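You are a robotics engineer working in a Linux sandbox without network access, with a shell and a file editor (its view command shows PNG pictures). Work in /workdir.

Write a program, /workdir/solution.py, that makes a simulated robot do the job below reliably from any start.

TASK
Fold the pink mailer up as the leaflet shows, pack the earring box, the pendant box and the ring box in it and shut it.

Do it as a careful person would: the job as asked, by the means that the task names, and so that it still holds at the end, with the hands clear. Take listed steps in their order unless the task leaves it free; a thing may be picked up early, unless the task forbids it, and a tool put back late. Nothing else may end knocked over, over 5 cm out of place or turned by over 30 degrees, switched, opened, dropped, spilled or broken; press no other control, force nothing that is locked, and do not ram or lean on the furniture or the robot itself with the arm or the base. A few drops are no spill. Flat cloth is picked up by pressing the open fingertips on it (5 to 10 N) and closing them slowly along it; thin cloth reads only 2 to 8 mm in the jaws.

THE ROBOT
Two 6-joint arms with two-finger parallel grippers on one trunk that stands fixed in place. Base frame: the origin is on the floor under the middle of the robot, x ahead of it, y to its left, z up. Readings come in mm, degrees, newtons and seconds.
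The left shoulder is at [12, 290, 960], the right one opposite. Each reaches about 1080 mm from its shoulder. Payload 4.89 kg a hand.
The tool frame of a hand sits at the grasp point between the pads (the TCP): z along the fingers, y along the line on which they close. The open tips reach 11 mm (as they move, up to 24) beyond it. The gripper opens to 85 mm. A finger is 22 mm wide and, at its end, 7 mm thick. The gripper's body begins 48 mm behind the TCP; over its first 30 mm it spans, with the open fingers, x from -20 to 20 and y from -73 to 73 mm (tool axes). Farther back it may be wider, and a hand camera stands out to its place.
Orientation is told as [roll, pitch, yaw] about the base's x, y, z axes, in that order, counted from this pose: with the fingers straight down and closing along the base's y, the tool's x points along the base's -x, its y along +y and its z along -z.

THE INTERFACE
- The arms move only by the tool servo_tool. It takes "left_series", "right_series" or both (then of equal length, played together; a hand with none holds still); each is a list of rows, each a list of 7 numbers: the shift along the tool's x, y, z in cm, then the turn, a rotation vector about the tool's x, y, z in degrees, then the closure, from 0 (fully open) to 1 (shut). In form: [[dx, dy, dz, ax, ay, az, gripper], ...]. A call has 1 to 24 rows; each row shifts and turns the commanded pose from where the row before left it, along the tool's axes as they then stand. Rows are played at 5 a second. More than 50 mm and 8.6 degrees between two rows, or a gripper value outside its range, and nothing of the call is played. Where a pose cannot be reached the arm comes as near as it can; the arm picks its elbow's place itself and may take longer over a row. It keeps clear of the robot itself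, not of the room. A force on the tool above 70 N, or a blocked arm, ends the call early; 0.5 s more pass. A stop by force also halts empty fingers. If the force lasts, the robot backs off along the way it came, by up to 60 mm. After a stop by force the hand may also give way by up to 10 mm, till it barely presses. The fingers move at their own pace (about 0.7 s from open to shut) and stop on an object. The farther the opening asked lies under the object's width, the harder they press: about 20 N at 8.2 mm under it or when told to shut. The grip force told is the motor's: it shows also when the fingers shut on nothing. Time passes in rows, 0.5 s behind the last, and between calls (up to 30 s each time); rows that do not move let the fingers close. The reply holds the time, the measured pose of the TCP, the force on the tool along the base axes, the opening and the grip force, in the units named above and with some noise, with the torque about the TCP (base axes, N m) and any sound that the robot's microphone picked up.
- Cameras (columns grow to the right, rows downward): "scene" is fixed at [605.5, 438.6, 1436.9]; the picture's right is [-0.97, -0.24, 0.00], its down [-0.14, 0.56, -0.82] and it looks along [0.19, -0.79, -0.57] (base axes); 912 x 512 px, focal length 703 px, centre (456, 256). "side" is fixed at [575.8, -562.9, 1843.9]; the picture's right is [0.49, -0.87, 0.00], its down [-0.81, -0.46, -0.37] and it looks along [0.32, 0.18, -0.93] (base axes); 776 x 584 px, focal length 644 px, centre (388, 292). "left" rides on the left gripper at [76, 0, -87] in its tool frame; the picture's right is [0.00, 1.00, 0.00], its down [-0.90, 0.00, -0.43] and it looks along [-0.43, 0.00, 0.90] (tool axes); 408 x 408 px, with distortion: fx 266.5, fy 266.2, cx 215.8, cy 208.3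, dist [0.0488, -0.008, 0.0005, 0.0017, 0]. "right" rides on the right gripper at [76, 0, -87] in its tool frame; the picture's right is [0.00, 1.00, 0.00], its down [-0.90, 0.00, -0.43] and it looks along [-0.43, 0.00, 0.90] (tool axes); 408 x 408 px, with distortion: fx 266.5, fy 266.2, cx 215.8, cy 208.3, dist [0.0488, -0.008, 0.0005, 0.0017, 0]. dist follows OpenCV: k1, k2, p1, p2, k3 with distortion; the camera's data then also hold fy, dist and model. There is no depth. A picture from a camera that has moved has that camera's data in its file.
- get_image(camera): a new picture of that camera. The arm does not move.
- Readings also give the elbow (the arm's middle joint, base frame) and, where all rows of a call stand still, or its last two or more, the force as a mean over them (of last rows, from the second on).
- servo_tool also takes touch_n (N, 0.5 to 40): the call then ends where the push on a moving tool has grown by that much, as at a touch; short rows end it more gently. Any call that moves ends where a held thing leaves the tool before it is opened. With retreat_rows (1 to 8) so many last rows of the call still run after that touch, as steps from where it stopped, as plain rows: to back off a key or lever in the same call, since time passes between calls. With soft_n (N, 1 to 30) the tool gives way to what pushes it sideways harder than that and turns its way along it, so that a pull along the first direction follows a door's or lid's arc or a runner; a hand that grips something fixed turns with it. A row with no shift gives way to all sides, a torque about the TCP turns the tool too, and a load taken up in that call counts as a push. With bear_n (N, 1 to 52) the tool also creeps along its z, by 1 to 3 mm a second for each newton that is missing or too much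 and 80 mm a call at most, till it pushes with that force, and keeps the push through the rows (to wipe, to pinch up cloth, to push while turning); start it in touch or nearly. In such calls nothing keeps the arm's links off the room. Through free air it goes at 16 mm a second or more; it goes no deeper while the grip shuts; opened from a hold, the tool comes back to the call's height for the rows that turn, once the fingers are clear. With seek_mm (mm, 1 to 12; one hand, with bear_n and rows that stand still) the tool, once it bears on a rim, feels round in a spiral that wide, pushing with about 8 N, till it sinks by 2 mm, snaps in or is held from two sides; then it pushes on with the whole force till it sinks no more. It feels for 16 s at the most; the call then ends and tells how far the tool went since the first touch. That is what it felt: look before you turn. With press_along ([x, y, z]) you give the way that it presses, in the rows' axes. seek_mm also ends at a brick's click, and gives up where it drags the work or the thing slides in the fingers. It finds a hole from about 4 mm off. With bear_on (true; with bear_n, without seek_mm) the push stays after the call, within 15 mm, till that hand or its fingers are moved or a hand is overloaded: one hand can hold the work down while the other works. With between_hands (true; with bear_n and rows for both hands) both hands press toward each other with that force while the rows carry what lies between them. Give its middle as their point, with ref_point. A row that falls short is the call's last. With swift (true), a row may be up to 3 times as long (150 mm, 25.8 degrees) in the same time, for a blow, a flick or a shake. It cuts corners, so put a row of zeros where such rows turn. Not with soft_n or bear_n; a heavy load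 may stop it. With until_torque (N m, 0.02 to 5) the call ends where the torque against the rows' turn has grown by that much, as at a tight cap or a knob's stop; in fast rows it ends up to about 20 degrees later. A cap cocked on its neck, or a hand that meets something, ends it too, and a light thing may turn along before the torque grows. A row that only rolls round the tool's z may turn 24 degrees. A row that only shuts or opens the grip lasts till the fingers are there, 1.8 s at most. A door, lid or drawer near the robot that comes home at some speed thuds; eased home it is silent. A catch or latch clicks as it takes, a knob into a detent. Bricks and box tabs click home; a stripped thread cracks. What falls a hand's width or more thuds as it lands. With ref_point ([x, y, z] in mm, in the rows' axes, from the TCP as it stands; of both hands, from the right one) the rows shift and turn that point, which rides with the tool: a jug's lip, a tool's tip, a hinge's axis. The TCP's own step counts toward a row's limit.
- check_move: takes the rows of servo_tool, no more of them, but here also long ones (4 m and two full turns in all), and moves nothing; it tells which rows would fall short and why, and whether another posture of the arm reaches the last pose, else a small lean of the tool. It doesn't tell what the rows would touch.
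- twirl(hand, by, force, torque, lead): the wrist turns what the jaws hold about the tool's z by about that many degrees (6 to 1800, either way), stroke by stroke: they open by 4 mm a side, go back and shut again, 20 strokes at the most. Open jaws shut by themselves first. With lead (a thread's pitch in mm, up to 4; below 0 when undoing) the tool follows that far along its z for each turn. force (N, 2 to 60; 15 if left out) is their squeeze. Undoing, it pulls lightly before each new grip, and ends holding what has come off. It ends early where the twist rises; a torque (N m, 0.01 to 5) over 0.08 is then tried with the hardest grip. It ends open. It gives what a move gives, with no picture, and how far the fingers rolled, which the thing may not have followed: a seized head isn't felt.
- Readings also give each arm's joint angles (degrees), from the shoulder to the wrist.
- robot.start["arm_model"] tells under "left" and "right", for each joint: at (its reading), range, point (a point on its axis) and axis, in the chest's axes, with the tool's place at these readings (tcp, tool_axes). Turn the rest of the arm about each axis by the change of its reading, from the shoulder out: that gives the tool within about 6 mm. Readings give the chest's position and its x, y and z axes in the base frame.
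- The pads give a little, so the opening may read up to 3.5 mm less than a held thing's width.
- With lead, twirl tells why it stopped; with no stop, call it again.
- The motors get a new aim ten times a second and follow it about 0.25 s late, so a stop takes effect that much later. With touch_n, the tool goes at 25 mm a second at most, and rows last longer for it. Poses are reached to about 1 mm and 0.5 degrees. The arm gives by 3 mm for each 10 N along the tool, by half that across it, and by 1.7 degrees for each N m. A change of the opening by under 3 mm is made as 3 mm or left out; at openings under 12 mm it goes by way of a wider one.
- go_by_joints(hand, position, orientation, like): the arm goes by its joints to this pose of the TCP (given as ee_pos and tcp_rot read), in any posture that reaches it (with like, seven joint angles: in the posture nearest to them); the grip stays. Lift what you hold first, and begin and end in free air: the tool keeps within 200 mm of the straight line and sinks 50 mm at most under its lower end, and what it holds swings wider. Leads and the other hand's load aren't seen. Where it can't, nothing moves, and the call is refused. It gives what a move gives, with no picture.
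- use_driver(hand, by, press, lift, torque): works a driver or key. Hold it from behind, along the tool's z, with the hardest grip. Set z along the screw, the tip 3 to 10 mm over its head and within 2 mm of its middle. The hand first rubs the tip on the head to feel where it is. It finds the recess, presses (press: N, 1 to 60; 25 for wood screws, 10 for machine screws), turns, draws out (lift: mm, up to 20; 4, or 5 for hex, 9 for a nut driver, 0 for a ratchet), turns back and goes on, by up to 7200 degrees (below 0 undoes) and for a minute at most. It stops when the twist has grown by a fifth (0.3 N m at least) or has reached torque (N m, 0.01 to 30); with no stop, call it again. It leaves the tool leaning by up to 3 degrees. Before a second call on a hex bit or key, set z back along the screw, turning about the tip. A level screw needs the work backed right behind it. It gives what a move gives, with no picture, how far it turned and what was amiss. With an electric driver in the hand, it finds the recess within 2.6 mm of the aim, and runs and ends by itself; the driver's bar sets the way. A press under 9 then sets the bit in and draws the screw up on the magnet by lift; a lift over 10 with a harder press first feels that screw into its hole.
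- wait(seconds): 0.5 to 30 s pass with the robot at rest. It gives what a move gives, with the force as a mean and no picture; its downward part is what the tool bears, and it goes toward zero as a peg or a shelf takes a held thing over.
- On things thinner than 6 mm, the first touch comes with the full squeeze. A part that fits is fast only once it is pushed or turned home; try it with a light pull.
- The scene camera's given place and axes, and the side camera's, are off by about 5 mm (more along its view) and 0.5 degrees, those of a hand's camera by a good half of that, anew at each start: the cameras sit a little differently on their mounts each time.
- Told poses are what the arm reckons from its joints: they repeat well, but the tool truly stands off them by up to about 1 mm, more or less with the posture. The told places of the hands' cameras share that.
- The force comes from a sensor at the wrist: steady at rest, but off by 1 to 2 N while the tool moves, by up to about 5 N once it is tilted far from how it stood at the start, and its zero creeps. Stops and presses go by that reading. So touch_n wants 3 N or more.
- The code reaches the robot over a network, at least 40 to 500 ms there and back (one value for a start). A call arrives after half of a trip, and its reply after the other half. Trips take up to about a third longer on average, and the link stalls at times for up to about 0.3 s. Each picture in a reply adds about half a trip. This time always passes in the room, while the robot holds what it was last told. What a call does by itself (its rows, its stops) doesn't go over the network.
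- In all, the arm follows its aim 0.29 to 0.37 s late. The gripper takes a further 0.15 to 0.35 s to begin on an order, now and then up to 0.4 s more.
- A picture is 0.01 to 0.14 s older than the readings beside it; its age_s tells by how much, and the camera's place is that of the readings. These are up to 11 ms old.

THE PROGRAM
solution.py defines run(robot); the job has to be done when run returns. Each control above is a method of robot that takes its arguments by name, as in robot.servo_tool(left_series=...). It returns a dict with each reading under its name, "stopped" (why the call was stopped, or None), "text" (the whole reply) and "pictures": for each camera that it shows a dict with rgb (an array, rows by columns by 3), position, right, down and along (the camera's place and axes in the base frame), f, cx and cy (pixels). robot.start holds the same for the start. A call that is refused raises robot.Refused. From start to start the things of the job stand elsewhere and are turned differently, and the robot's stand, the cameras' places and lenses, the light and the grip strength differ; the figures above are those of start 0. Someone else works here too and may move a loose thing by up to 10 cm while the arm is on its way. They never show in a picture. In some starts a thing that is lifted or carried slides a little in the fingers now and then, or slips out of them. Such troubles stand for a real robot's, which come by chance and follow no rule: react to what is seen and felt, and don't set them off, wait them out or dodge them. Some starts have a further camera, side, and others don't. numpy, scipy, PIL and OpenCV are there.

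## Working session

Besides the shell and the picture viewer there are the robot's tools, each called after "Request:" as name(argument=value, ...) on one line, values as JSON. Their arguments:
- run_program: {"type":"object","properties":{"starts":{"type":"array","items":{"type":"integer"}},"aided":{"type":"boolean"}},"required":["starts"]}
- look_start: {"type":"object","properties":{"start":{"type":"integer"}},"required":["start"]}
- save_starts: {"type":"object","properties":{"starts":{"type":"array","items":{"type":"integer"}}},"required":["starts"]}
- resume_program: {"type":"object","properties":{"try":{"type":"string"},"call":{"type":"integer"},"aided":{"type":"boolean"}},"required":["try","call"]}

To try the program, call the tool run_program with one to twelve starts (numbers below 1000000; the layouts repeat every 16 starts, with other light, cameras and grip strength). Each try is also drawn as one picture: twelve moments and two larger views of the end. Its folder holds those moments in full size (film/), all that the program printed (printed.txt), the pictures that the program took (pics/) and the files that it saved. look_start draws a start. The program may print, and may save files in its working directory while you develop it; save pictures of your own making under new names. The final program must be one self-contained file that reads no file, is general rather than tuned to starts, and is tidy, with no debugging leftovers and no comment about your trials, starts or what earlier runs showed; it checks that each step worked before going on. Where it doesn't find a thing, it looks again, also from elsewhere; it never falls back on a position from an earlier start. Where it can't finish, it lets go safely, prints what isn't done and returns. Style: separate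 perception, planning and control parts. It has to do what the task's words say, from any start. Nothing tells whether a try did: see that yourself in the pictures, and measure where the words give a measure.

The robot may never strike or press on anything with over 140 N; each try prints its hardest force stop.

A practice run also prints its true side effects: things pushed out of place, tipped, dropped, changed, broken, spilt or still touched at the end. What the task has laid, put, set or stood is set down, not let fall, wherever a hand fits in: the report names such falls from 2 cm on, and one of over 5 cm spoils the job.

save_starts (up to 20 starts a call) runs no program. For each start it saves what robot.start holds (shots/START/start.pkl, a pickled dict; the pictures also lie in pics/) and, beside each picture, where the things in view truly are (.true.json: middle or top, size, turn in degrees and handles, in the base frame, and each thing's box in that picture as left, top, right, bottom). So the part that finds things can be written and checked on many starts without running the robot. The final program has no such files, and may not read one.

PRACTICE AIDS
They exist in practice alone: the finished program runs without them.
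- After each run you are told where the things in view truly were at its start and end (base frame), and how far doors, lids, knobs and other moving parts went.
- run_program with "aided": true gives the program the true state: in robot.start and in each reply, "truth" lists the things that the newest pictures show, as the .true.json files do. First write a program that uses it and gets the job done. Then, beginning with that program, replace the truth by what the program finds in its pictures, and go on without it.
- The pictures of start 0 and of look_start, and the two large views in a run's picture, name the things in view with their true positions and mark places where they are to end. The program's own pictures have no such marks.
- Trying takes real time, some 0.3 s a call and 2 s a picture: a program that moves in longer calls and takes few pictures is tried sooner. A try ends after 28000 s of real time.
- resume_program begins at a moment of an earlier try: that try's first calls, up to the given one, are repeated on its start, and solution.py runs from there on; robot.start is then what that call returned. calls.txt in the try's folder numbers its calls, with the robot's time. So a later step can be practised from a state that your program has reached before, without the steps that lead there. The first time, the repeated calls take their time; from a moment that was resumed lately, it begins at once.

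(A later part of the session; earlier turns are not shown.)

```bash
cd /workdir; ls; cat parts/1_base.py
```

```text
__pycache__
boxtest.py
build.py
card.py
dump.py
ed.py
gaps.py
geo.py
kin.py
lg.sh
lib.py
mkstate.py
off.py
ov.py
parts
pics
probe.npy
pt.py
reach.py
runs
search1.py
search2.py
shots
show.py
solution.py
start0
t.py
t_b.py
t_b2.py
t_cl.py
t_fin.py
t_in.py
t_in2.py
t_in3.py
t_keep.py
t_lid.py
t_mv.py
t_pin.py
t_rec.py
t_slide.py
t_wt.py
"""Folds the pink mailer, packs the three jewellery boxes in it and shuts it.

A flat panel cannot be picked off the table, and a crease keeps only part of a
fold.  So the blank is first turned so that its ears, side walls and tuck flap
hang over the table's edge, where they are creased.  It is then put together in
the leaflet's order, packed and shut.  Lengths are in mm, angles in degrees.
"""
import math
import re
from collections import namedtuple
from contextlib import contextmanager, suppress

import cv2
import numpy as np
from scipy.spatial.transform import Rotation


# =============================================================================
# Geometry
# =============================================================================

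UP = np.array([0.0, 0.0, 1.0])
Pose = namedtuple("Pose", "p R w")  # TCP, tool axes as columns, opening


class Trouble(Exception):
    """A step did not work."""


def sind(angle):
    return math.sin(math.radians(angle))


def cosd(angle):
    return math.cos(math.radians(angle))


def wrap(angle, period=360.0):
    return (angle + period / 2) % period - period / 2


def unit(vector):
    vector = np.asarray(vector, float)
    return vector / np.linalg.norm(vector)


def turn(axis, angle):
    """Rotation matrix about a unit axis."""
    x, y, z = axis
    cross = np.array([[0, -z, y], [z, 0, -x], [-y, x, 0]], float)
    return np.eye(3) + sind(angle) * cross + (1 - cosd(angle)) * cross @ cross


def rotation_vector(R):
    return np.degrees(Rotation.from_matrix(R).as_rotvec())


def rotation_matrix(vector):
    return Rotation.from_rotvec(np.radians(vector)).as_matrix()


def tool_axes(fingers, camera_side):
    """Tool axes from the fingers' direction and the side that the camera is on."""
    z = unit(fingers)
    x = unit(np.asarray(camera_side, float) - z * np.dot(camera_side, z))
    return np.stack([x, np.cross(z, x), z], axis=1)


def leaning(azimuth, tilt, camera_below=True):
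    """Tool axes with the fingers down, leaning by tilt toward the azimuth."""
    ahead = np.array([cosd(azimuth), sind(azimuth), 0.0])
    top = ahead * cosd(tilt) + UP * sind(tilt)
    return tool_axes(ahead * sind(tilt) - UP * cosd(tilt), -top if camera_below else top)


def shifted(pose, shift, w=None):
    return Pose(pose.p + shift, pose.R, pose.w if w is None else w)


def rolled(pose, angle):
    return Pose(pose.p, pose.R @ turn(UP, angle), pose.w)


class Frame:
    """A level frame with its origin at o, turned by yaw about the vertical."""

    def __init__(self, x, y, z, yaw):
        self.o = np.array([x, y, z], float)
        self.yaw = float(yaw)
        self.R = turn(UP, yaw)
        self.ex, self.ey = self.R[:, 0], self.R[:, 1]

    def __call__(self, x, y, z=0.0):
        return self.o + self.vector(x, y, z)

    def vector(self, x, y, z=0.0):
        return self.R @ np.array([x, y, z], float)

    def local(self, points):
        return (np.asarray(points) - self.o) @ self.R

    def toward(self, other, share):
        return Frame(*(self.o + (other.o - self.o) * share), self.yaw + (other.yaw - self.yaw) * share)

    def near(self, other, distance, angle):
        return np.linalg.norm(self.o - other.o) <= distance and abs(wrap(self.yaw - other.yaw)) <= angle


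# =============================================================================
# Models of the mailer, the boxes and the robot
# =============================================================================

# The mailer's frame has its origin under the middle of the floor, Y toward the
# lid and X toward the right side wall.  Hinge angles are 0 in the flat blank.
THICKNESS = 2.9
HINGE_Z = THICKNESS / 2
BLANK_MIDDLE = (0.0, 47.0)
SIDES = {1: "right", -1: "left"}
ENDS = {1: "back", -1: "front"}
Panel = namedtuple("Panel", "parent hinge outward outline")


def blank_panels():
    def mirrored(half):
        return half + [(-x, y) for x, y in reversed(half)]

    notch = [(11.0, -97.0), (9.5, -91.5), (5.5, -87.5)]
    rounding = [(67.3, 213.5), (65.2, 220.4), (62, 225.4), (55, 231), (47, 233.6)]
    panels = {
        "floor": Panel(None, None, None, mirrored([(83, -49), (83, 49)])),
        "front wall": Panel("floor", (0, -49), (0, -1), mirrored([(80.5, -49), (80.5, -97)] + notch)),
        "back wall": Panel("floor", (0, 49), (0, 1), mirrored([(80.5, 49), (80.5, 97)])),
        "lid": Panel("back wall", (0, 97), (0, 1), mirrored([(72.3, 97), (72.3, 191.5)])),
        "flap": Panel("lid", (0, 191.5), (0, 1), mirrored([(67.3, 191.5)] + rounding)),
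    }
    for k, side in SIDES.items():
        def add(name, parent, hinge, outline, s=1):
            panels[f"{side} {name}"] = Panel(parent, (k * hinge, 0), (k, 0), [(k * x, s * y) for x, y in outline])

        for s, end in ENDS.items():
            add(f"{end} ear", f"{end} wall", 80.5, [(80.5, 52.5), (125, 52.5), (125, 79), (100, 93.7), (80.5, 95)], s)
        add("outer wall", "floor", 83, [(83, -50.3), (131.5, -50.3), (131.5, 50.3), (83, 50.3)])
        add("wall top", f"{side} outer wall", 131.5, [(131.5, -46.5), (138.3, -46.5), (138.3, 46.5), (131.5, 46.5)])
        add("inner wall", f"{side} wall top", 138.3,
            [(138.3, -46), (184, -43.5), (184, -10), (186.8, -7), (186.8, 7), (184, 10), (184, 43.5), (138.3, 46)])
        add("wing", "lid", 72.3,
            [(72.3, 99), (79, 99.5), (89.2, 107.4), (97.9, 117.2), (111, 139), (111, 171.3), (72.3, 185.3)])
    return panels


PANELS = blank_panels()
# the hinges that the rolled side walls lock, and their angles
LOCKED = {"front wall": 89.5, "back wall": 89.5,
          **{f"{side} {part}": angle for side in SIDES.values() for part, angle in
             (("front ear", 89.5), ("back ear", 89.5), ("outer wall", 89.5), ("wall top", 92.5), ("inner wall", 87.0))}}


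class Card:
    """The mailer as it stands: its frame and its hinge angles."""

    def __init__(self, frame, angles=None):
        self.frame = frame
        self.angles = dict(angles or {})
        self._placed = {"floor": (frame.R, frame.o)}

    def angle(self, name):
        return self.angles.get(name, 0.0)

    def folded(self, angles):
        return Card(self.frame, {**self.angles, **angles})

    def moved(self, frame):
        return Card(frame, self.angles)

    def placed(self, name):
        """Rotation and shift that take a panel from the flat blank to the base frame."""
        if name not in self._placed:
            parent, hinge, outward, _ = PANELS[name]
            R, t = self.placed(parent)
            fold = turn((outward[1], -outward[0], 0), self.angle(name))
            pivot = np.array([*hinge, HINGE_Z])
            self._placed[name] = R @ fold, R @ (pivot - fold @ pivot) + t
        return self._placed[name]

    def point(self, name, x, y, z=HINGE_Z):
        R, t = self.placed(name)
        return R @ np.array([x, y, z]) + t


def within_walls(mailer, points):
    return (abs(mailer.local(points)[..., :2]) < (75, 47)).all(axis=-1)


BOXES = {"earring box": (52.0, 52.0, 20.0), "pendant box": (40.0, 66.0, 18.0), "ring box": (38.0, 38.0, 24.0)}

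FULL_OPENING = 85.0
PAD_THICKNESS = 7.5
PAD_HALF_WIDTH = 11.0


def tip_reach(w):
    """How far the fingertips stand beyond the TCP at an opening."""
    return math.sqrt(57.5 ** 2 - (w / 2 - 5.6) ** 2) - 33.8


def hand_spheres(pose):
    """Spheres (x, y, z, radius) that cover the gripper, its camera and the flange."""
    half, tip, shut = pose.w / 2, tip_reach(pose.w), 1 - pose.w / FULL_OPENING
    spheres = [(0, 0, -85, 30), (0, 0, -110, 40), (0, 0, -135, 42), (0, 0, -165, 42), (0, 0, -200, 44),
               (0, 0, -242, 48), (0, 0, -270, 46), (82, 0, -100, 24), (58, 0, -115, 13),
               (-45, 0, -100, 20), (-45, 0, -122, 20)]
    for s in (-1, 1):
        joint = np.array([0, s * (half + 18), tip - 51])
        knuckle = np.array([0, s * (55 - 6 * shut), 24 * shut - 90])
        spheres += [(x, s * (half + 4), tip - z, 4.5) for x in (-7, 0, 7) for z in (4, 12, 20, 28, 34)]
        spheres += [(0, s * (half + 5), tip - 24, 11), (0, s * (half + 10), tip - 38, 14), (*joint, 15),
                    (*(joint + knuckle) / 2, 16), (*knuckle, 16)]
        spheres += [(x, s * (half + 13) / 2, (tip - 123) / 2, 11) for x in (-9, 9)]
    spheres = np.array(spheres, float)
    return np.c_[spheres[:, :3] @ pose.R.T + pose.p, spheres[:, 3]]


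def sphere_gap(a, b):
    return (np.linalg.norm(a[:, None, :3] - b[None, :, :3], axis=2) - a[:, None, 3] - b[None, :, 3]).min()


class Arm:
    """Kinematics of one arm, from the model in the start readings."""

    def __init__(self, start, side):
        model = start["arm_model"][side]
        chest, origin = np.array(start["chest axes"]).T, np.array(start["chest position"])
        self.moving = [i for i, (low, high) in enumerate(model["range"]) if high > low]
        self.zero = np.array(model["at"])[self.moving]
        self.limits = np.array(model["range"])[self.moving]
        self.points = np.array(model["point"])[self.moving] @ chest.T + origin
        self.axes = [unit(chest @ model["axis"][i]) for i in self.moving]
        self.tcp = chest @ model["tcp"] + origin
        self.tool = chest @ np.array(model["tool_axes"]).T

    def forward(self, joints):
        """TCP, tool axes, and a point on each joint's axis and that axis."""
        R, t, points, axes = np.eye(3), np.zeros(3), [], []
        for point, axis, angle in zip(self.points, self.axes, joints - self.zero):
            points.append(R @ point + t)
            axes.append(R @ axis)
            step = turn(axis, angle)
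            R, t = R @ step, R @ (point - step @ point) + t
        return R @ self.tcp + t, R @ self.tool, np.array(points), np.array(axes)

    def inverse(self, pose, joints):
        """Joint angles near the given ones that reach the pose, or None."""
        for _ in range(60):
            p, R, points, axes = self.forward(joints)
            error = np.r_[pose.p - p, 300 * np.radians(rotation_vector(pose.R @ R.T))]
            if np.linalg.norm(error) < 0.5:
                return joints
            J = np.vstack([np.cross(axes, p - points).T, 300 * axes.T])
            step = np.degrees(np.linalg.solve(J.T @ J + 100 * np.eye(len(joints)), J.T @ error))
            joints = np.clip(joints + step * min(1, 20 / abs(step).max()), *self.limits.T)
        return None

    def track(self, poses):
        """Joint angles along the poses, or None if the arm cannot follow them."""
        for roll in (0, -120, 120):
            course = [np.r_[self.zero[:-1], roll]]
            for pose in poses:
                course.append(self.inverse(pose, course[-1]))
                if course[-1] is None:
                    break
            else:
                return np.array(course[1:])
        return None

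    def strain(self, poses):
        """By how many degrees a way folds the arm too far on itself, or stretches it too far."""
        course = self.track(poses)
        if course is None:
            return math.inf
        elbow, wrist = course[:, 2], course[:, 3]
        return max((elbow + 0.3 * np.maximum(0, wrist - 220)).max() - 155, 20 - elbow.min())

    def spheres(self, joints):
        """Spheres that cover the forearm and the wrist."""
        p, R, points, _ = self.forward(joints)
        elbow, wrist, bend, flange = points[2], points[3], points[4], p - 242 * R[:, 2]
        links = ((elbow, wrist), (wrist + 0.3 * (wrist - bend), bend), (bend + 0.3 * (bend - flange), flange))
        centres = np.vstack([np.linspace(a, b, int(np.linalg.norm(a - b) / 30) + 2) for a, b in links])
        return np.c_[centres, np.full(len(centres), 48.0)]
```

```bash
cd /workdir; cat parts/2_perception.py
```

```text
# =============================================================================
# Perception
# =============================================================================

Table = namedtuple("Table", "z edge")  # height of the top, x of the front edge


class Shot:
    """A white-balanced picture of the hand's camera, with the parts that the robot hides."""

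    def __init__(self, picture, robot_spheres):
        self.told_place = np.array(picture["position"], float)
        self.told_axes = np.array([picture["right"], picture["down"], picture["along"]], float).T
        self.focal = np.array([picture["f"], picture.get("fy", picture["f"])], float)
        self.centre = np.array([picture["cx"], picture["cy"]], float)
        self.distortion = np.array(picture.get("dist", np.zeros(5)), float)
        self.mount(np.zeros(6))

        rgb = cv2.GaussianBlur(np.asarray(picture["rgb"], np.float32), (0, 0), 0.6)
        self.size = rgb.shape[1::-1]
        pixels = rgb[::3, ::3].reshape(-1, 3)
        low, high = np.percentile(pixels[:, 1], (88, 98))
        self.rgb = rgb / np.median(pixels[(pixels[:, 1] >= low) & (pixels[:, 1] <= high)], axis=0)
        self.bright = self.rgb.max(axis=2)
        self.red = (self.rgb[..., 0] - self.rgb[..., 1]) / (self.bright + 0.03)
        self.blue = (self.rgb[..., 2] - self.rgb[..., 1]) / (self.bright + 0.03)
        self.open = self._open_view(robot_spheres)

        pink = np.minimum(self.red, 0.75 * self.red + 2 * self.blue) * (self.bright > 0.1)
        clearly = pink[(pink > 0.04) & (self.open > 0)]
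        level = np.clip(np.median(clearly), 0.07, 0.22) if clearly.size else 0.2
        self.pink = np.clip(pink / level, 0, 1).astype(np.float32)

    def mount(self, error):
        """Corrects the camera's told place by a shift and a turn in its own axes."""
        self.place = self.told_place + self.told_axes @ error[:3]
        self.axes = self.told_axes @ rotation_matrix(error[3:])

    def _open_view(self, spheres):
        u, v = np.meshgrid(*(np.arange(1.5, size, 4) for size in self.size))
        rays = np.dstack([(u - self.centre[0]) / self.focal[0], (v - self.centre[1]) / self.focal[1], np.ones_like(u)])
        rays /= np.linalg.norm(rays, axis=2, keepdims=True)
        centres, radii = (spheres[:, :3] - self.place) @ self.axes, spheres[:, 3] + 2.5
        outside = np.linalg.norm(centres, axis=1) > radii + 12
        centres, radii = centres[outside], radii[outside]
        along = rays @ centres.T
        hidden = ((along > 0) & ((centres ** 2).sum(axis=1) - along ** 2 < radii ** 2)).any(axis=2)
        view = cv2.resize((~hidden).astype(np.float32), self.size, interpolation=cv2.INTER_NEAREST)
        return cv2.erode(view, np.ones((7, 7)), borderType=cv2.BORDER_CONSTANT, borderValue=0)

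    def project(self, points):
        local = (np.asarray(points) - self.place) @ self.axes
        flat = np.clip(local[..., :2] / np.maximum(local[..., 2:], 1.0), -1.5, 1.5)
        x, y = flat[..., 0], flat[..., 1]
        k1, k2, p1, p2, k3 = self.distortion
        r2 = x * x + y * y
        radial = 1 + r2 * (k1 + r2 * (k2 + r2 * k3))
        return self.centre + self.focal * np.stack([x * radial + 2 * p1 * x * y + p2 * (r2 + 2 * x * x),
                                                    y * radial + 2 * p2 * x * y + p1 * (r2 + 2 * y * y)], axis=-1)


def sample(image, pixels):
    """The image's values at pixel places of any shape; 0 outside it."""
    flat = np.asarray(pixels, np.float32).reshape(-1, 2)
    padded = np.resize(flat, (-(-len(flat) // 256) * 256 or 256, 2)).reshape(-1, 256, 2)
    values = cv2.remap(image, padded, None, cv2.INTER_LINEAR)
    return values.reshape(-1, *image.shape[2:])[:len(flat)].reshape(np.shape(pixels)[:-1] + image.shape[2:])


class Plan:
    """A level grid over the table, rows along x and columns along y."""

    def __init__(self, z, cell, xs=(420, 1240), ys=(-1000, 150)):
        self.cell, self.origin = cell, np.array([xs[0], ys[0]], float)
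        x, y = np.meshgrid(np.arange(*xs, cell), np.arange(*ys, cell), indexing="ij")
        self.points = np.dstack([x, y, np.full(x.shape, z)]).astype(float)

    def of(self, shot, image):
        """A shot's image laid on the grid, and where the shot covers the grid."""
        pixels = shot.project(self.points)
        return sample(image, pixels), sample(shot.open, pixels) > 0.9

    def at(self, image, points):
        return sample(image, ((np.asarray(points)[..., :2] - self.origin) / self.cell)[..., ::-1])


# ---- the mailer

def rim_samples(outline):
    """Points along an outline, and the outward direction at each."""
    corners = np.array(outline, float)
    after = np.roll(corners, -1, axis=0)
    sense = np.sign((corners[:, 0] * after[:, 1] - corners[:, 1] * after[:, 0]).sum())
    points, normals = [], []
    for a, b in zip(corners, after):
        count = max(1, round(np.linalg.norm(b - a) / 4))
        points += [a + (b - a) * (i + 0.5) / count for i in range(count)]
        normals += [sense * unit([b[1] - a[1], a[0] - b[0]])] * count
    return np.array(points), np.array(normals)


RIMS = {name: rim_samples(panel.outline) for name, panel in PANELS.items()}
HINGES = [name for name, panel in PANELS.items() if panel.parent]


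def facing_points(card, name, shot, points):
    """Points of a panel's outline in the base frame, on the face that the camera sees."""
    R, t = card.placed(name)
    face = THICKNESS if (shot.place - t) @ R[:, 2] > HINGE_Z else 0.0
    return np.c_[points, np.full(len(points), face)] @ R.T + t


def silhouette(card, shot):
    mask = np.zeros((2 * shot.size[1], 2 * shot.size[0]), np.uint8)
    for name, panel in PANELS.items():
        faces = [facing_points(card, name, shot, panel.outline)]
        if panel.parent:
            root = [p for p in panel.outline if abs(np.dot(np.subtract(p, panel.hinge), panel.outward)) < 0.01]
            faces.append(np.array([card.point(part, *p, z) for part in (name, panel.parent)
                                   for p in root for z in (0, THICKNESS)]))
        polygons = [np.round((2 * shot.project(face) + 0.5) * 16).astype(np.int32) for face in faces]
        for polygon in polygons[:1] + [cv2.convexHull(fold) for fold in polygons[1:]]:
            cv2.fillPoly(mask, [polygon], 1, shift=4)
    return cv2.resize(mask.astype(np.float32), shot.size, interpolation=cv2.INTER_AREA)


def outline_points(card, shot):
    """Points of the card that make its outline in a shot: places, panels, pixels and outward pixel directions."""
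    points, owners, tangents, outs = [], [], [], []
    for name, (rim, normals) in RIMS.items():
        R = card.placed(name)[0]
        points.append(facing_points(card, name, shot, rim))
        tangents.append(normals[:, ::-1] * [-1, 1] @ R[:, :2].T)
        outs.append(normals @ R[:, :2].T)
        owners += [name] * len(rim)
    points, tangents, outs = np.vstack(points), np.vstack(tangents), np.vstack(outs)
    pixels = shot.project(points)
    normals = (shot.project(points + tangents) - pixels)[:, ::-1] * [-1, 1]
    normals *= np.sign((normals * (shot.project(points + outs) - pixels)).sum(axis=1, keepdims=True))
    length = np.linalg.norm(normals, axis=1)
    normals /= np.maximum(length, 1e-6)[:, None]
    across = pixels[:, None] + normals[:, None] * np.array([-3, -1.3, 1.3, 3])[:, None]
    mask = sample(silhouette(card, shot), across)
    keep = (mask[:, :2].min(axis=1) > 0.7) & (mask[:, 2:].max(axis=1) < 0.3) & (length > 0.15) \
        & (sample(shot.open, across).min(axis=1) > 0.9)
    return points[keep], np.array(owners)[keep], pixels[keep], normals[keep]


def pink_edges(shot, pixels, normals, reach):
    """How far out along each normal the pink ends, and how clearly."""
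    offsets = np.arange(-reach - 2, reach + 2.1, 0.5)
    profile = sample(shot.pink, pixels[:, None] + normals[:, None] * offsets[:, None])
    count = len(offsets) - 8
    step = sum(profile[:, i:i + count] - profile[:, 8 - i:8 - i + count] for i in range(1, 4)) / 3
    offsets = offsets[4:-4]
    best = np.clip(np.argmax(step * (1 - 0.5 * (offsets / reach) ** 2), axis=1), 1, count - 2)
    before, peak, after = (step[np.arange(len(best)), best + i] for i in (-1, 0, 1))
    vertex = (before - after) / np.minimum(2 * (before + after - 2 * peak), -1e-6)
    return offsets[best] + 0.5 * np.clip(vertex, -1, 1), peak


def moves_with(name, hinge):
    return name is not None and (name == hinge or moves_with(PANELS[name].parent, hinge))


CARRIED = {hinge: [name for name in PANELS if moves_with(name, hinge)] for hinge in HINGES}


def outline_equations(card, shot, reach):
    """Misfits of the outline in pixels, their clearness, and their change with each unknown.

    The unknowns: x, y, z, yaw, the hinge angles, the mount's six errors, and the outline's swell.
    """
    points, owners, pixels, normals = outline_points(card, shot)
    misfit, clearness = pink_edges(shot, pixels, normals, reach)
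    slope = np.stack([((shot.project(points + 0.1 * axis) - pixels) * normals).sum(axis=1) / 0.1
                      for axis in np.eye(3)], axis=1)

    def turning(axis, pivot):
        return (slope * np.cross(axis, points - pivot)).sum(axis=1) * math.radians(1)

    columns = [*slope.T, turning(UP, card.frame.o)]
    for name in HINGES:
        parent, hinge, outward, _ = PANELS[name]
        axis = card.placed(parent)[0] @ [outward[1], -outward[0], 0]
        columns.append(turning(axis, card.point(parent, *hinge)) * np.isin(owners, CARRIED[name]))
    columns += [-slope @ axis for axis in shot.axes.T] + [-turning(axis, shot.place) for axis in shot.axes.T]
    return misfit, clearness, np.stack(columns + [np.ones(len(points))], axis=1)


def fit_outline(shots, card, mount, spreads, calibrating=False):
    """Fits the card, and when calibrating its height and the camera's mount, to the pink outlines.

    Gives the card, the mount and the share of the outline that fits.
    """
    start = np.r_[card.frame.o, card.frame.yaw, [card.angle(name) for name in HINGES], mount, 0.0]
    spread = np.r_[100, 100, spreads.get("z", 1e-3), 100, [spreads[name] for name in HINGES],
                   np.array([4, 4, 4, 0.4, 0.4, 0.4]) * (1 if calibrating else 1e-4), 0.4]
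    values, share = start.copy(), 0.0
    for reach in (14, 14, 9, 9, 5, 5, 3, 3, 3):
        parts = [outline_equations(card, shot, reach) for shot in shots]
        misfit, clearness, J = (np.concatenate(part) for part in zip(*parts))
        if len(misfit) < 25:
            return card, mount, 0.0
        misfit, step = misfit - values[-1], np.zeros(len(values))
        for scale in (0.5 * reach, 0.3 * reach, 0.2 * reach):
            weight = (clearness > 0.3) / (1 + ((misfit - J @ step) / scale) ** 2) ** 2 / (0.3 * reach) ** 2
            step = np.linalg.solve((J.T * weight) @ J + np.diag(spread ** -2.0),
                                   (J.T * weight) @ misfit + (start - values) / spread ** 2)
        values += step
        card, mount = Card(Frame(*values[:4]), zip(HINGES, values[4:-7])), values[-7:-1]
        for shot in shots:
            shot.mount(mount)
        share = float(np.mean((clearness > 0.3) & (abs(misfit - J @ step) < 1.3)))
    return card, mount, share


def agreement(card, shots):
    """Pink pixels that the card covers, less the others that it covers."""
    return sum(float((silhouette(card, shot) * (2 * shot.pink - 1) * shot.open).sum()) for shot in shots)


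def search_card(shots, card, yaws):
    """The frame, among all places and the given yaws, at which the card covers the pink best."""
    plan = Plan(card.frame.o[2] + THICKNESS, 5.0)
    layers = [plan.of(shot, shot.pink) for shot in shots]
    pink = sum((2 * image - 1) * seen for image, seen in layers) / np.maximum(1, sum(seen for _, seen in layers))
    half = 52
    pink = np.pad(pink, half).astype(np.float32)
    best = (-np.inf, card.frame)
    for yaw in yaws:
        turned = card.moved(Frame(*card.frame.o, yaw))
        stamp = np.zeros((2 * half + 1, 2 * half + 1), np.float32)
        for name, panel in PANELS.items():
            corners = np.array([turned.point(name, *p) for p in panel.outline])
            rays = corners - shots[0].place
            shadow = shots[0].place + rays * (plan.points[0, 0, 2] - shots[0].place[2]) / rays[:, 2:]
            cells = (shadow - card.frame.o)[:, 1::-1] / plan.cell + half
            cv2.fillPoly(stamp, [np.round(cells * 16).astype(np.int32)], 1.0, shift=4)
        _, score, _, (column, row) = cv2.minMaxLoc(cv2.matchTemplate(pink, stamp, cv2.TM_CCORR))
        if score > best[0]:
            best = (score, Frame(*plan.points[row, column, :2], card.frame.o[2], yaw))
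    return card.moved(best[1])


# ---- the small boxes

def box_colours(shot, name, shaded=False):
    """Where a shot shows the colour that marks the box, and where the colour of its top.

    In the mailer's shade, white turns pinkish.
    """
    if name == "pendant box":
        mark = top = (shot.red < -0.12) & (shot.blue < -0.09) & (shot.blue < 0.45 * shot.red)
    elif name == "ring box":
        mark = top = (shot.blue > 0.2) & (shot.red < -0.03) & (shot.blue > -1.3 * shot.red)
    else:
        reddest, darkest = (0.17, 0.45) if shaded else (0.08, 0.62)
        top = (shot.red > -0.07) & (shot.red < reddest) & (abs(shot.blue + 0.055) < 0.145) & (shot.bright > darkest)
        mark = (shot.red > 0.15) & (shot.blue > -0.07) & (shot.bright > 0.4)
    return tuple((mask & (shot.bright > 0.15)).astype(np.float32) for mask in (mark, top))


def placed_points(poses, z, points):
    """Points of a box for each of the poses (x, y, yaw)."""
    c, s = np.cos(np.radians(poses[:, 2:])), np.sin(np.radians(poses[:, 2:]))
    x, y, height = np.transpose(points)
    return np.dstack([poses[:, :1] + c * x - s * y, poses[:, 1:2] + s * x + c * y, z + height + 0 * c])


def box_scores(shot, name, poses, z, colours, width):
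    """How well the box's top, at each pose, has the right colour and a sharp rim all round."""
    half_x, half_y, height = np.array(BOXES[name]) * [0.5, 0.5, 1]
    rim, normals = rim_samples([(-half_x, -half_y), (half_x, -half_y), (half_x, half_y), (-half_x, half_y)])
    inner, outer, band = (shot.project(placed_points(poses, z, np.c_[rim + normals * d, np.full(len(rim), height)]))
                          for d in (-width, width, -3.5))
    inside, seen = sample(shot.rgb, inner), sample(shot.open, outer)
    if name == "earring box":
        step = (inside - sample(shot.rgb, outer))[..., 1]
    else:
        step = np.linalg.norm(inside - sample(shot.rgb, outer), axis=2)
    edge = np.tanh(step / 0.25) * seen
    return edge.mean(axis=1) * (0.2 + 0.8 * sample(colours[1], band).mean(axis=1))


def fit_box(shot, name, middle, z, colours):
    """The best pose of the box near a place, and its score."""
    pixel = np.linalg.norm(np.r_[middle, z] - shot.place) / shot.focal[0]
    best, score = np.array([*middle, 0.0]), 0.0
    for shift, spin, width in ((np.arange(-12, 13, 3), np.arange(0, 180, 7.5), 2.2),
                               (np.arange(-3, 3.1, 1), np.arange(-6, 6.1, 2), 1.4),
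                               (np.arange(-1, 1.1, 0.25), np.arange(-2, 2.1, 0.5), 1.0)):
        poses = best + np.array(np.meshgrid(shift, shift, spin)).reshape(3, -1).T
        scores = box_scores(shot, name, poses, z, colours, max(width, 1.1 * pixel))
        best, score = poses[scores.argmax()], float(scores.max())
    return Frame(*best[:2], z, best[2]), score


def search_box(shot, name, z, mailer=None):
    """Tries the box on the patches of its marking colour, anywhere or in the mailer; gives a pose and its score."""
    size, colours = BOXES[name], box_colours(shot, name, shaded=mailer is not None)
    plan = Plan(z + size[2], 2.0)
    mark, seen = plan.of(shot, colours[0])
    span = 7 if name == "earring box" else int(min(size[:2]) / plan.cell)
    cover = cv2.GaussianBlur(cv2.blur(mark * seen, (span, span)), (0, 0), span / 5)
    if name == "earring box":
        top = plan.of(shot, colours[1])[0]
        around = (cv2.blur(top, (19, 19)) * 19 ** 2 - cv2.blur(top, (11, 11)) * 11 ** 2) / (19 ** 2 - 11 ** 2)
        cover *= around > 0.6
    if mailer is not None:
        cover *= within_walls(mailer, plan.points)
    found = (None, 0.0)
    for _ in range(12):
        _, peak, _, (column, row) = cv2.minMaxLoc(cover)
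        if peak < 0.2 or found[1] > 0.6:
            break
        cv2.circle(cover, (column, row), 15, 0, -1)
        found = max(found, fit_box(shot, name, plan.points[row, column, :2], z, colours), key=lambda fit: fit[1])
    return found


# ---- the table

def front_edge(shots, z):
    """Where the bright table top begins, seen from the robot."""
    plan = Plan(z, 1.0, xs=(400, 850), ys=(-800, -200))
    rises = np.zeros(len(plan.points) - 6)
    for shot in shots:
        light, seen = plan.of(shot, np.clip(shot.rgb.min(axis=2), 0.5, 0.9))
        rises += ((light[6:] - light[:-6]) * (seen[6:] & seen[:-6])).sum(axis=1)
    near_top = np.flatnonzero(rises > 0.9 * rises.max())
    return float(plan.points[3:, 0, 0][near_top].mean())


def clutter_map(shot, boxes, name):
    """A plan round the named box, and how much each of its cells is taken by other things."""
    x, y, z = boxes[name].o
    plan = Plan(z, 2.0, xs=(x - 200, x + 200), ys=(y - 200, y + 200))
    plain = (abs(shot.red) < 0.08) & (abs(shot.blue) < 0.1)
    blank = (shot.pink > 0.6) & (shot.red < 0.33) & (shot.bright > 0.6)
    taken = np.where(blank | (plain & (shot.bright > 0.45)), 0.0, np.where(plain, 0.3, 1.0))
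    taken, seen = plan.of(shot, taken.astype(np.float32))
    taken[~seen] = 0.3

    def under(points, which):
        return (abs(boxes[which].local(points)[..., :2]) < np.array(BOXES[which][:2]) / 2 + 2).all(axis=2)

    lifted = plan.points + (shot.place - plan.points) * BOXES[name][2] / (shot.place[2] - z)
    taken[under(lifted, name) | under(plan.points, name)] = 0.0
    for other in boxes.keys() - {name}:
        taken[under(plan.points, other)] = 1.0
    return plan, taken


class Eyes:
    """Finds the things in shots of the right hand's camera, whose mount it calibrates on the flat blank."""

    def __init__(self):
        self.mount = np.zeros(6)

    def shot(self, picture, robot_spheres):
        shot = Shot(picture, robot_spheres)
        shot.mount(self.mount)
        return shot

    def find_blank(self, shots, z):
        """The flat blank anywhere on a table of about this height, or None."""
        spreads = dict.fromkeys(HINGES, 0.3)
        card = search_card(shots, Card(Frame(800, -400, z, 0)), range(0, 360, 4))
        card, _, share = fit_outline(shots, card, self.mount, {**spreads, "z": 30})
        return card if share > 0.4 else None

    def calibrate(self, shots, card):
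        """Calibrates on shots of the flat blank from several sides; gives the blank, or None."""
        card, mount, share = fit_outline(shots, card, self.mount, dict.fromkeys(HINGES, 0.3), calibrating=True)
        if share > 0.8:
            self.mount = mount
        for shot in shots:
            shot.mount(self.mount)
        return card if share > 0.8 else None

    def fit_card(self, shots, guess, doubtful=()):
        """The mailer, near the guess or elsewhere, with the doubtful hinges at any angle; or None."""
        spreads = {name: 20 if name in doubtful else 0.5 if guess.angle(name) in (0, LOCKED.get(name)) else 3
                   for name in HINGES}
        card, _, share = fit_outline(shots, guess, self.mount, spreads)
        if share < 0.8:
            flat = guess.angle("back wall") < 20
            yaws = guess.frame.yaw + (np.arange(0, 360, 4) if flat else np.arange(-60, 61, 4))
            found = search_card(shots, search_card(shots, guess, yaws), yaws)
            other, _, other_share = fit_outline(shots, found, self.mount, spreads)
            if other_share > share:
                card, share = other, other_share
        changed = {}
        for name in doubtful:
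            scores = {angle: agreement(card.folded({name: angle}), shots) for angle in range(0, 91, 10)}
            angle = max(scores, key=scores.get)
            if scores[angle] > agreement(card, shots) + 60:
                changed[name] = angle
        if changed:
            card, _, share = fit_outline(shots, card.folded(changed), self.mount, spreads)
        if share < 0.62:
            return None
        return guess.moved(card.frame).folded({name: card.angle(name) for name in doubtful})

    def find_box(self, shots, name, z, mailer=None):
        """A box standing at height z, anywhere or in the mailer with that frame; or None."""
        box, score = max((search_box(shot, name, z, mailer) for shot in shots), key=lambda fit: fit[1])
        return box if score > 0.45 else None
```

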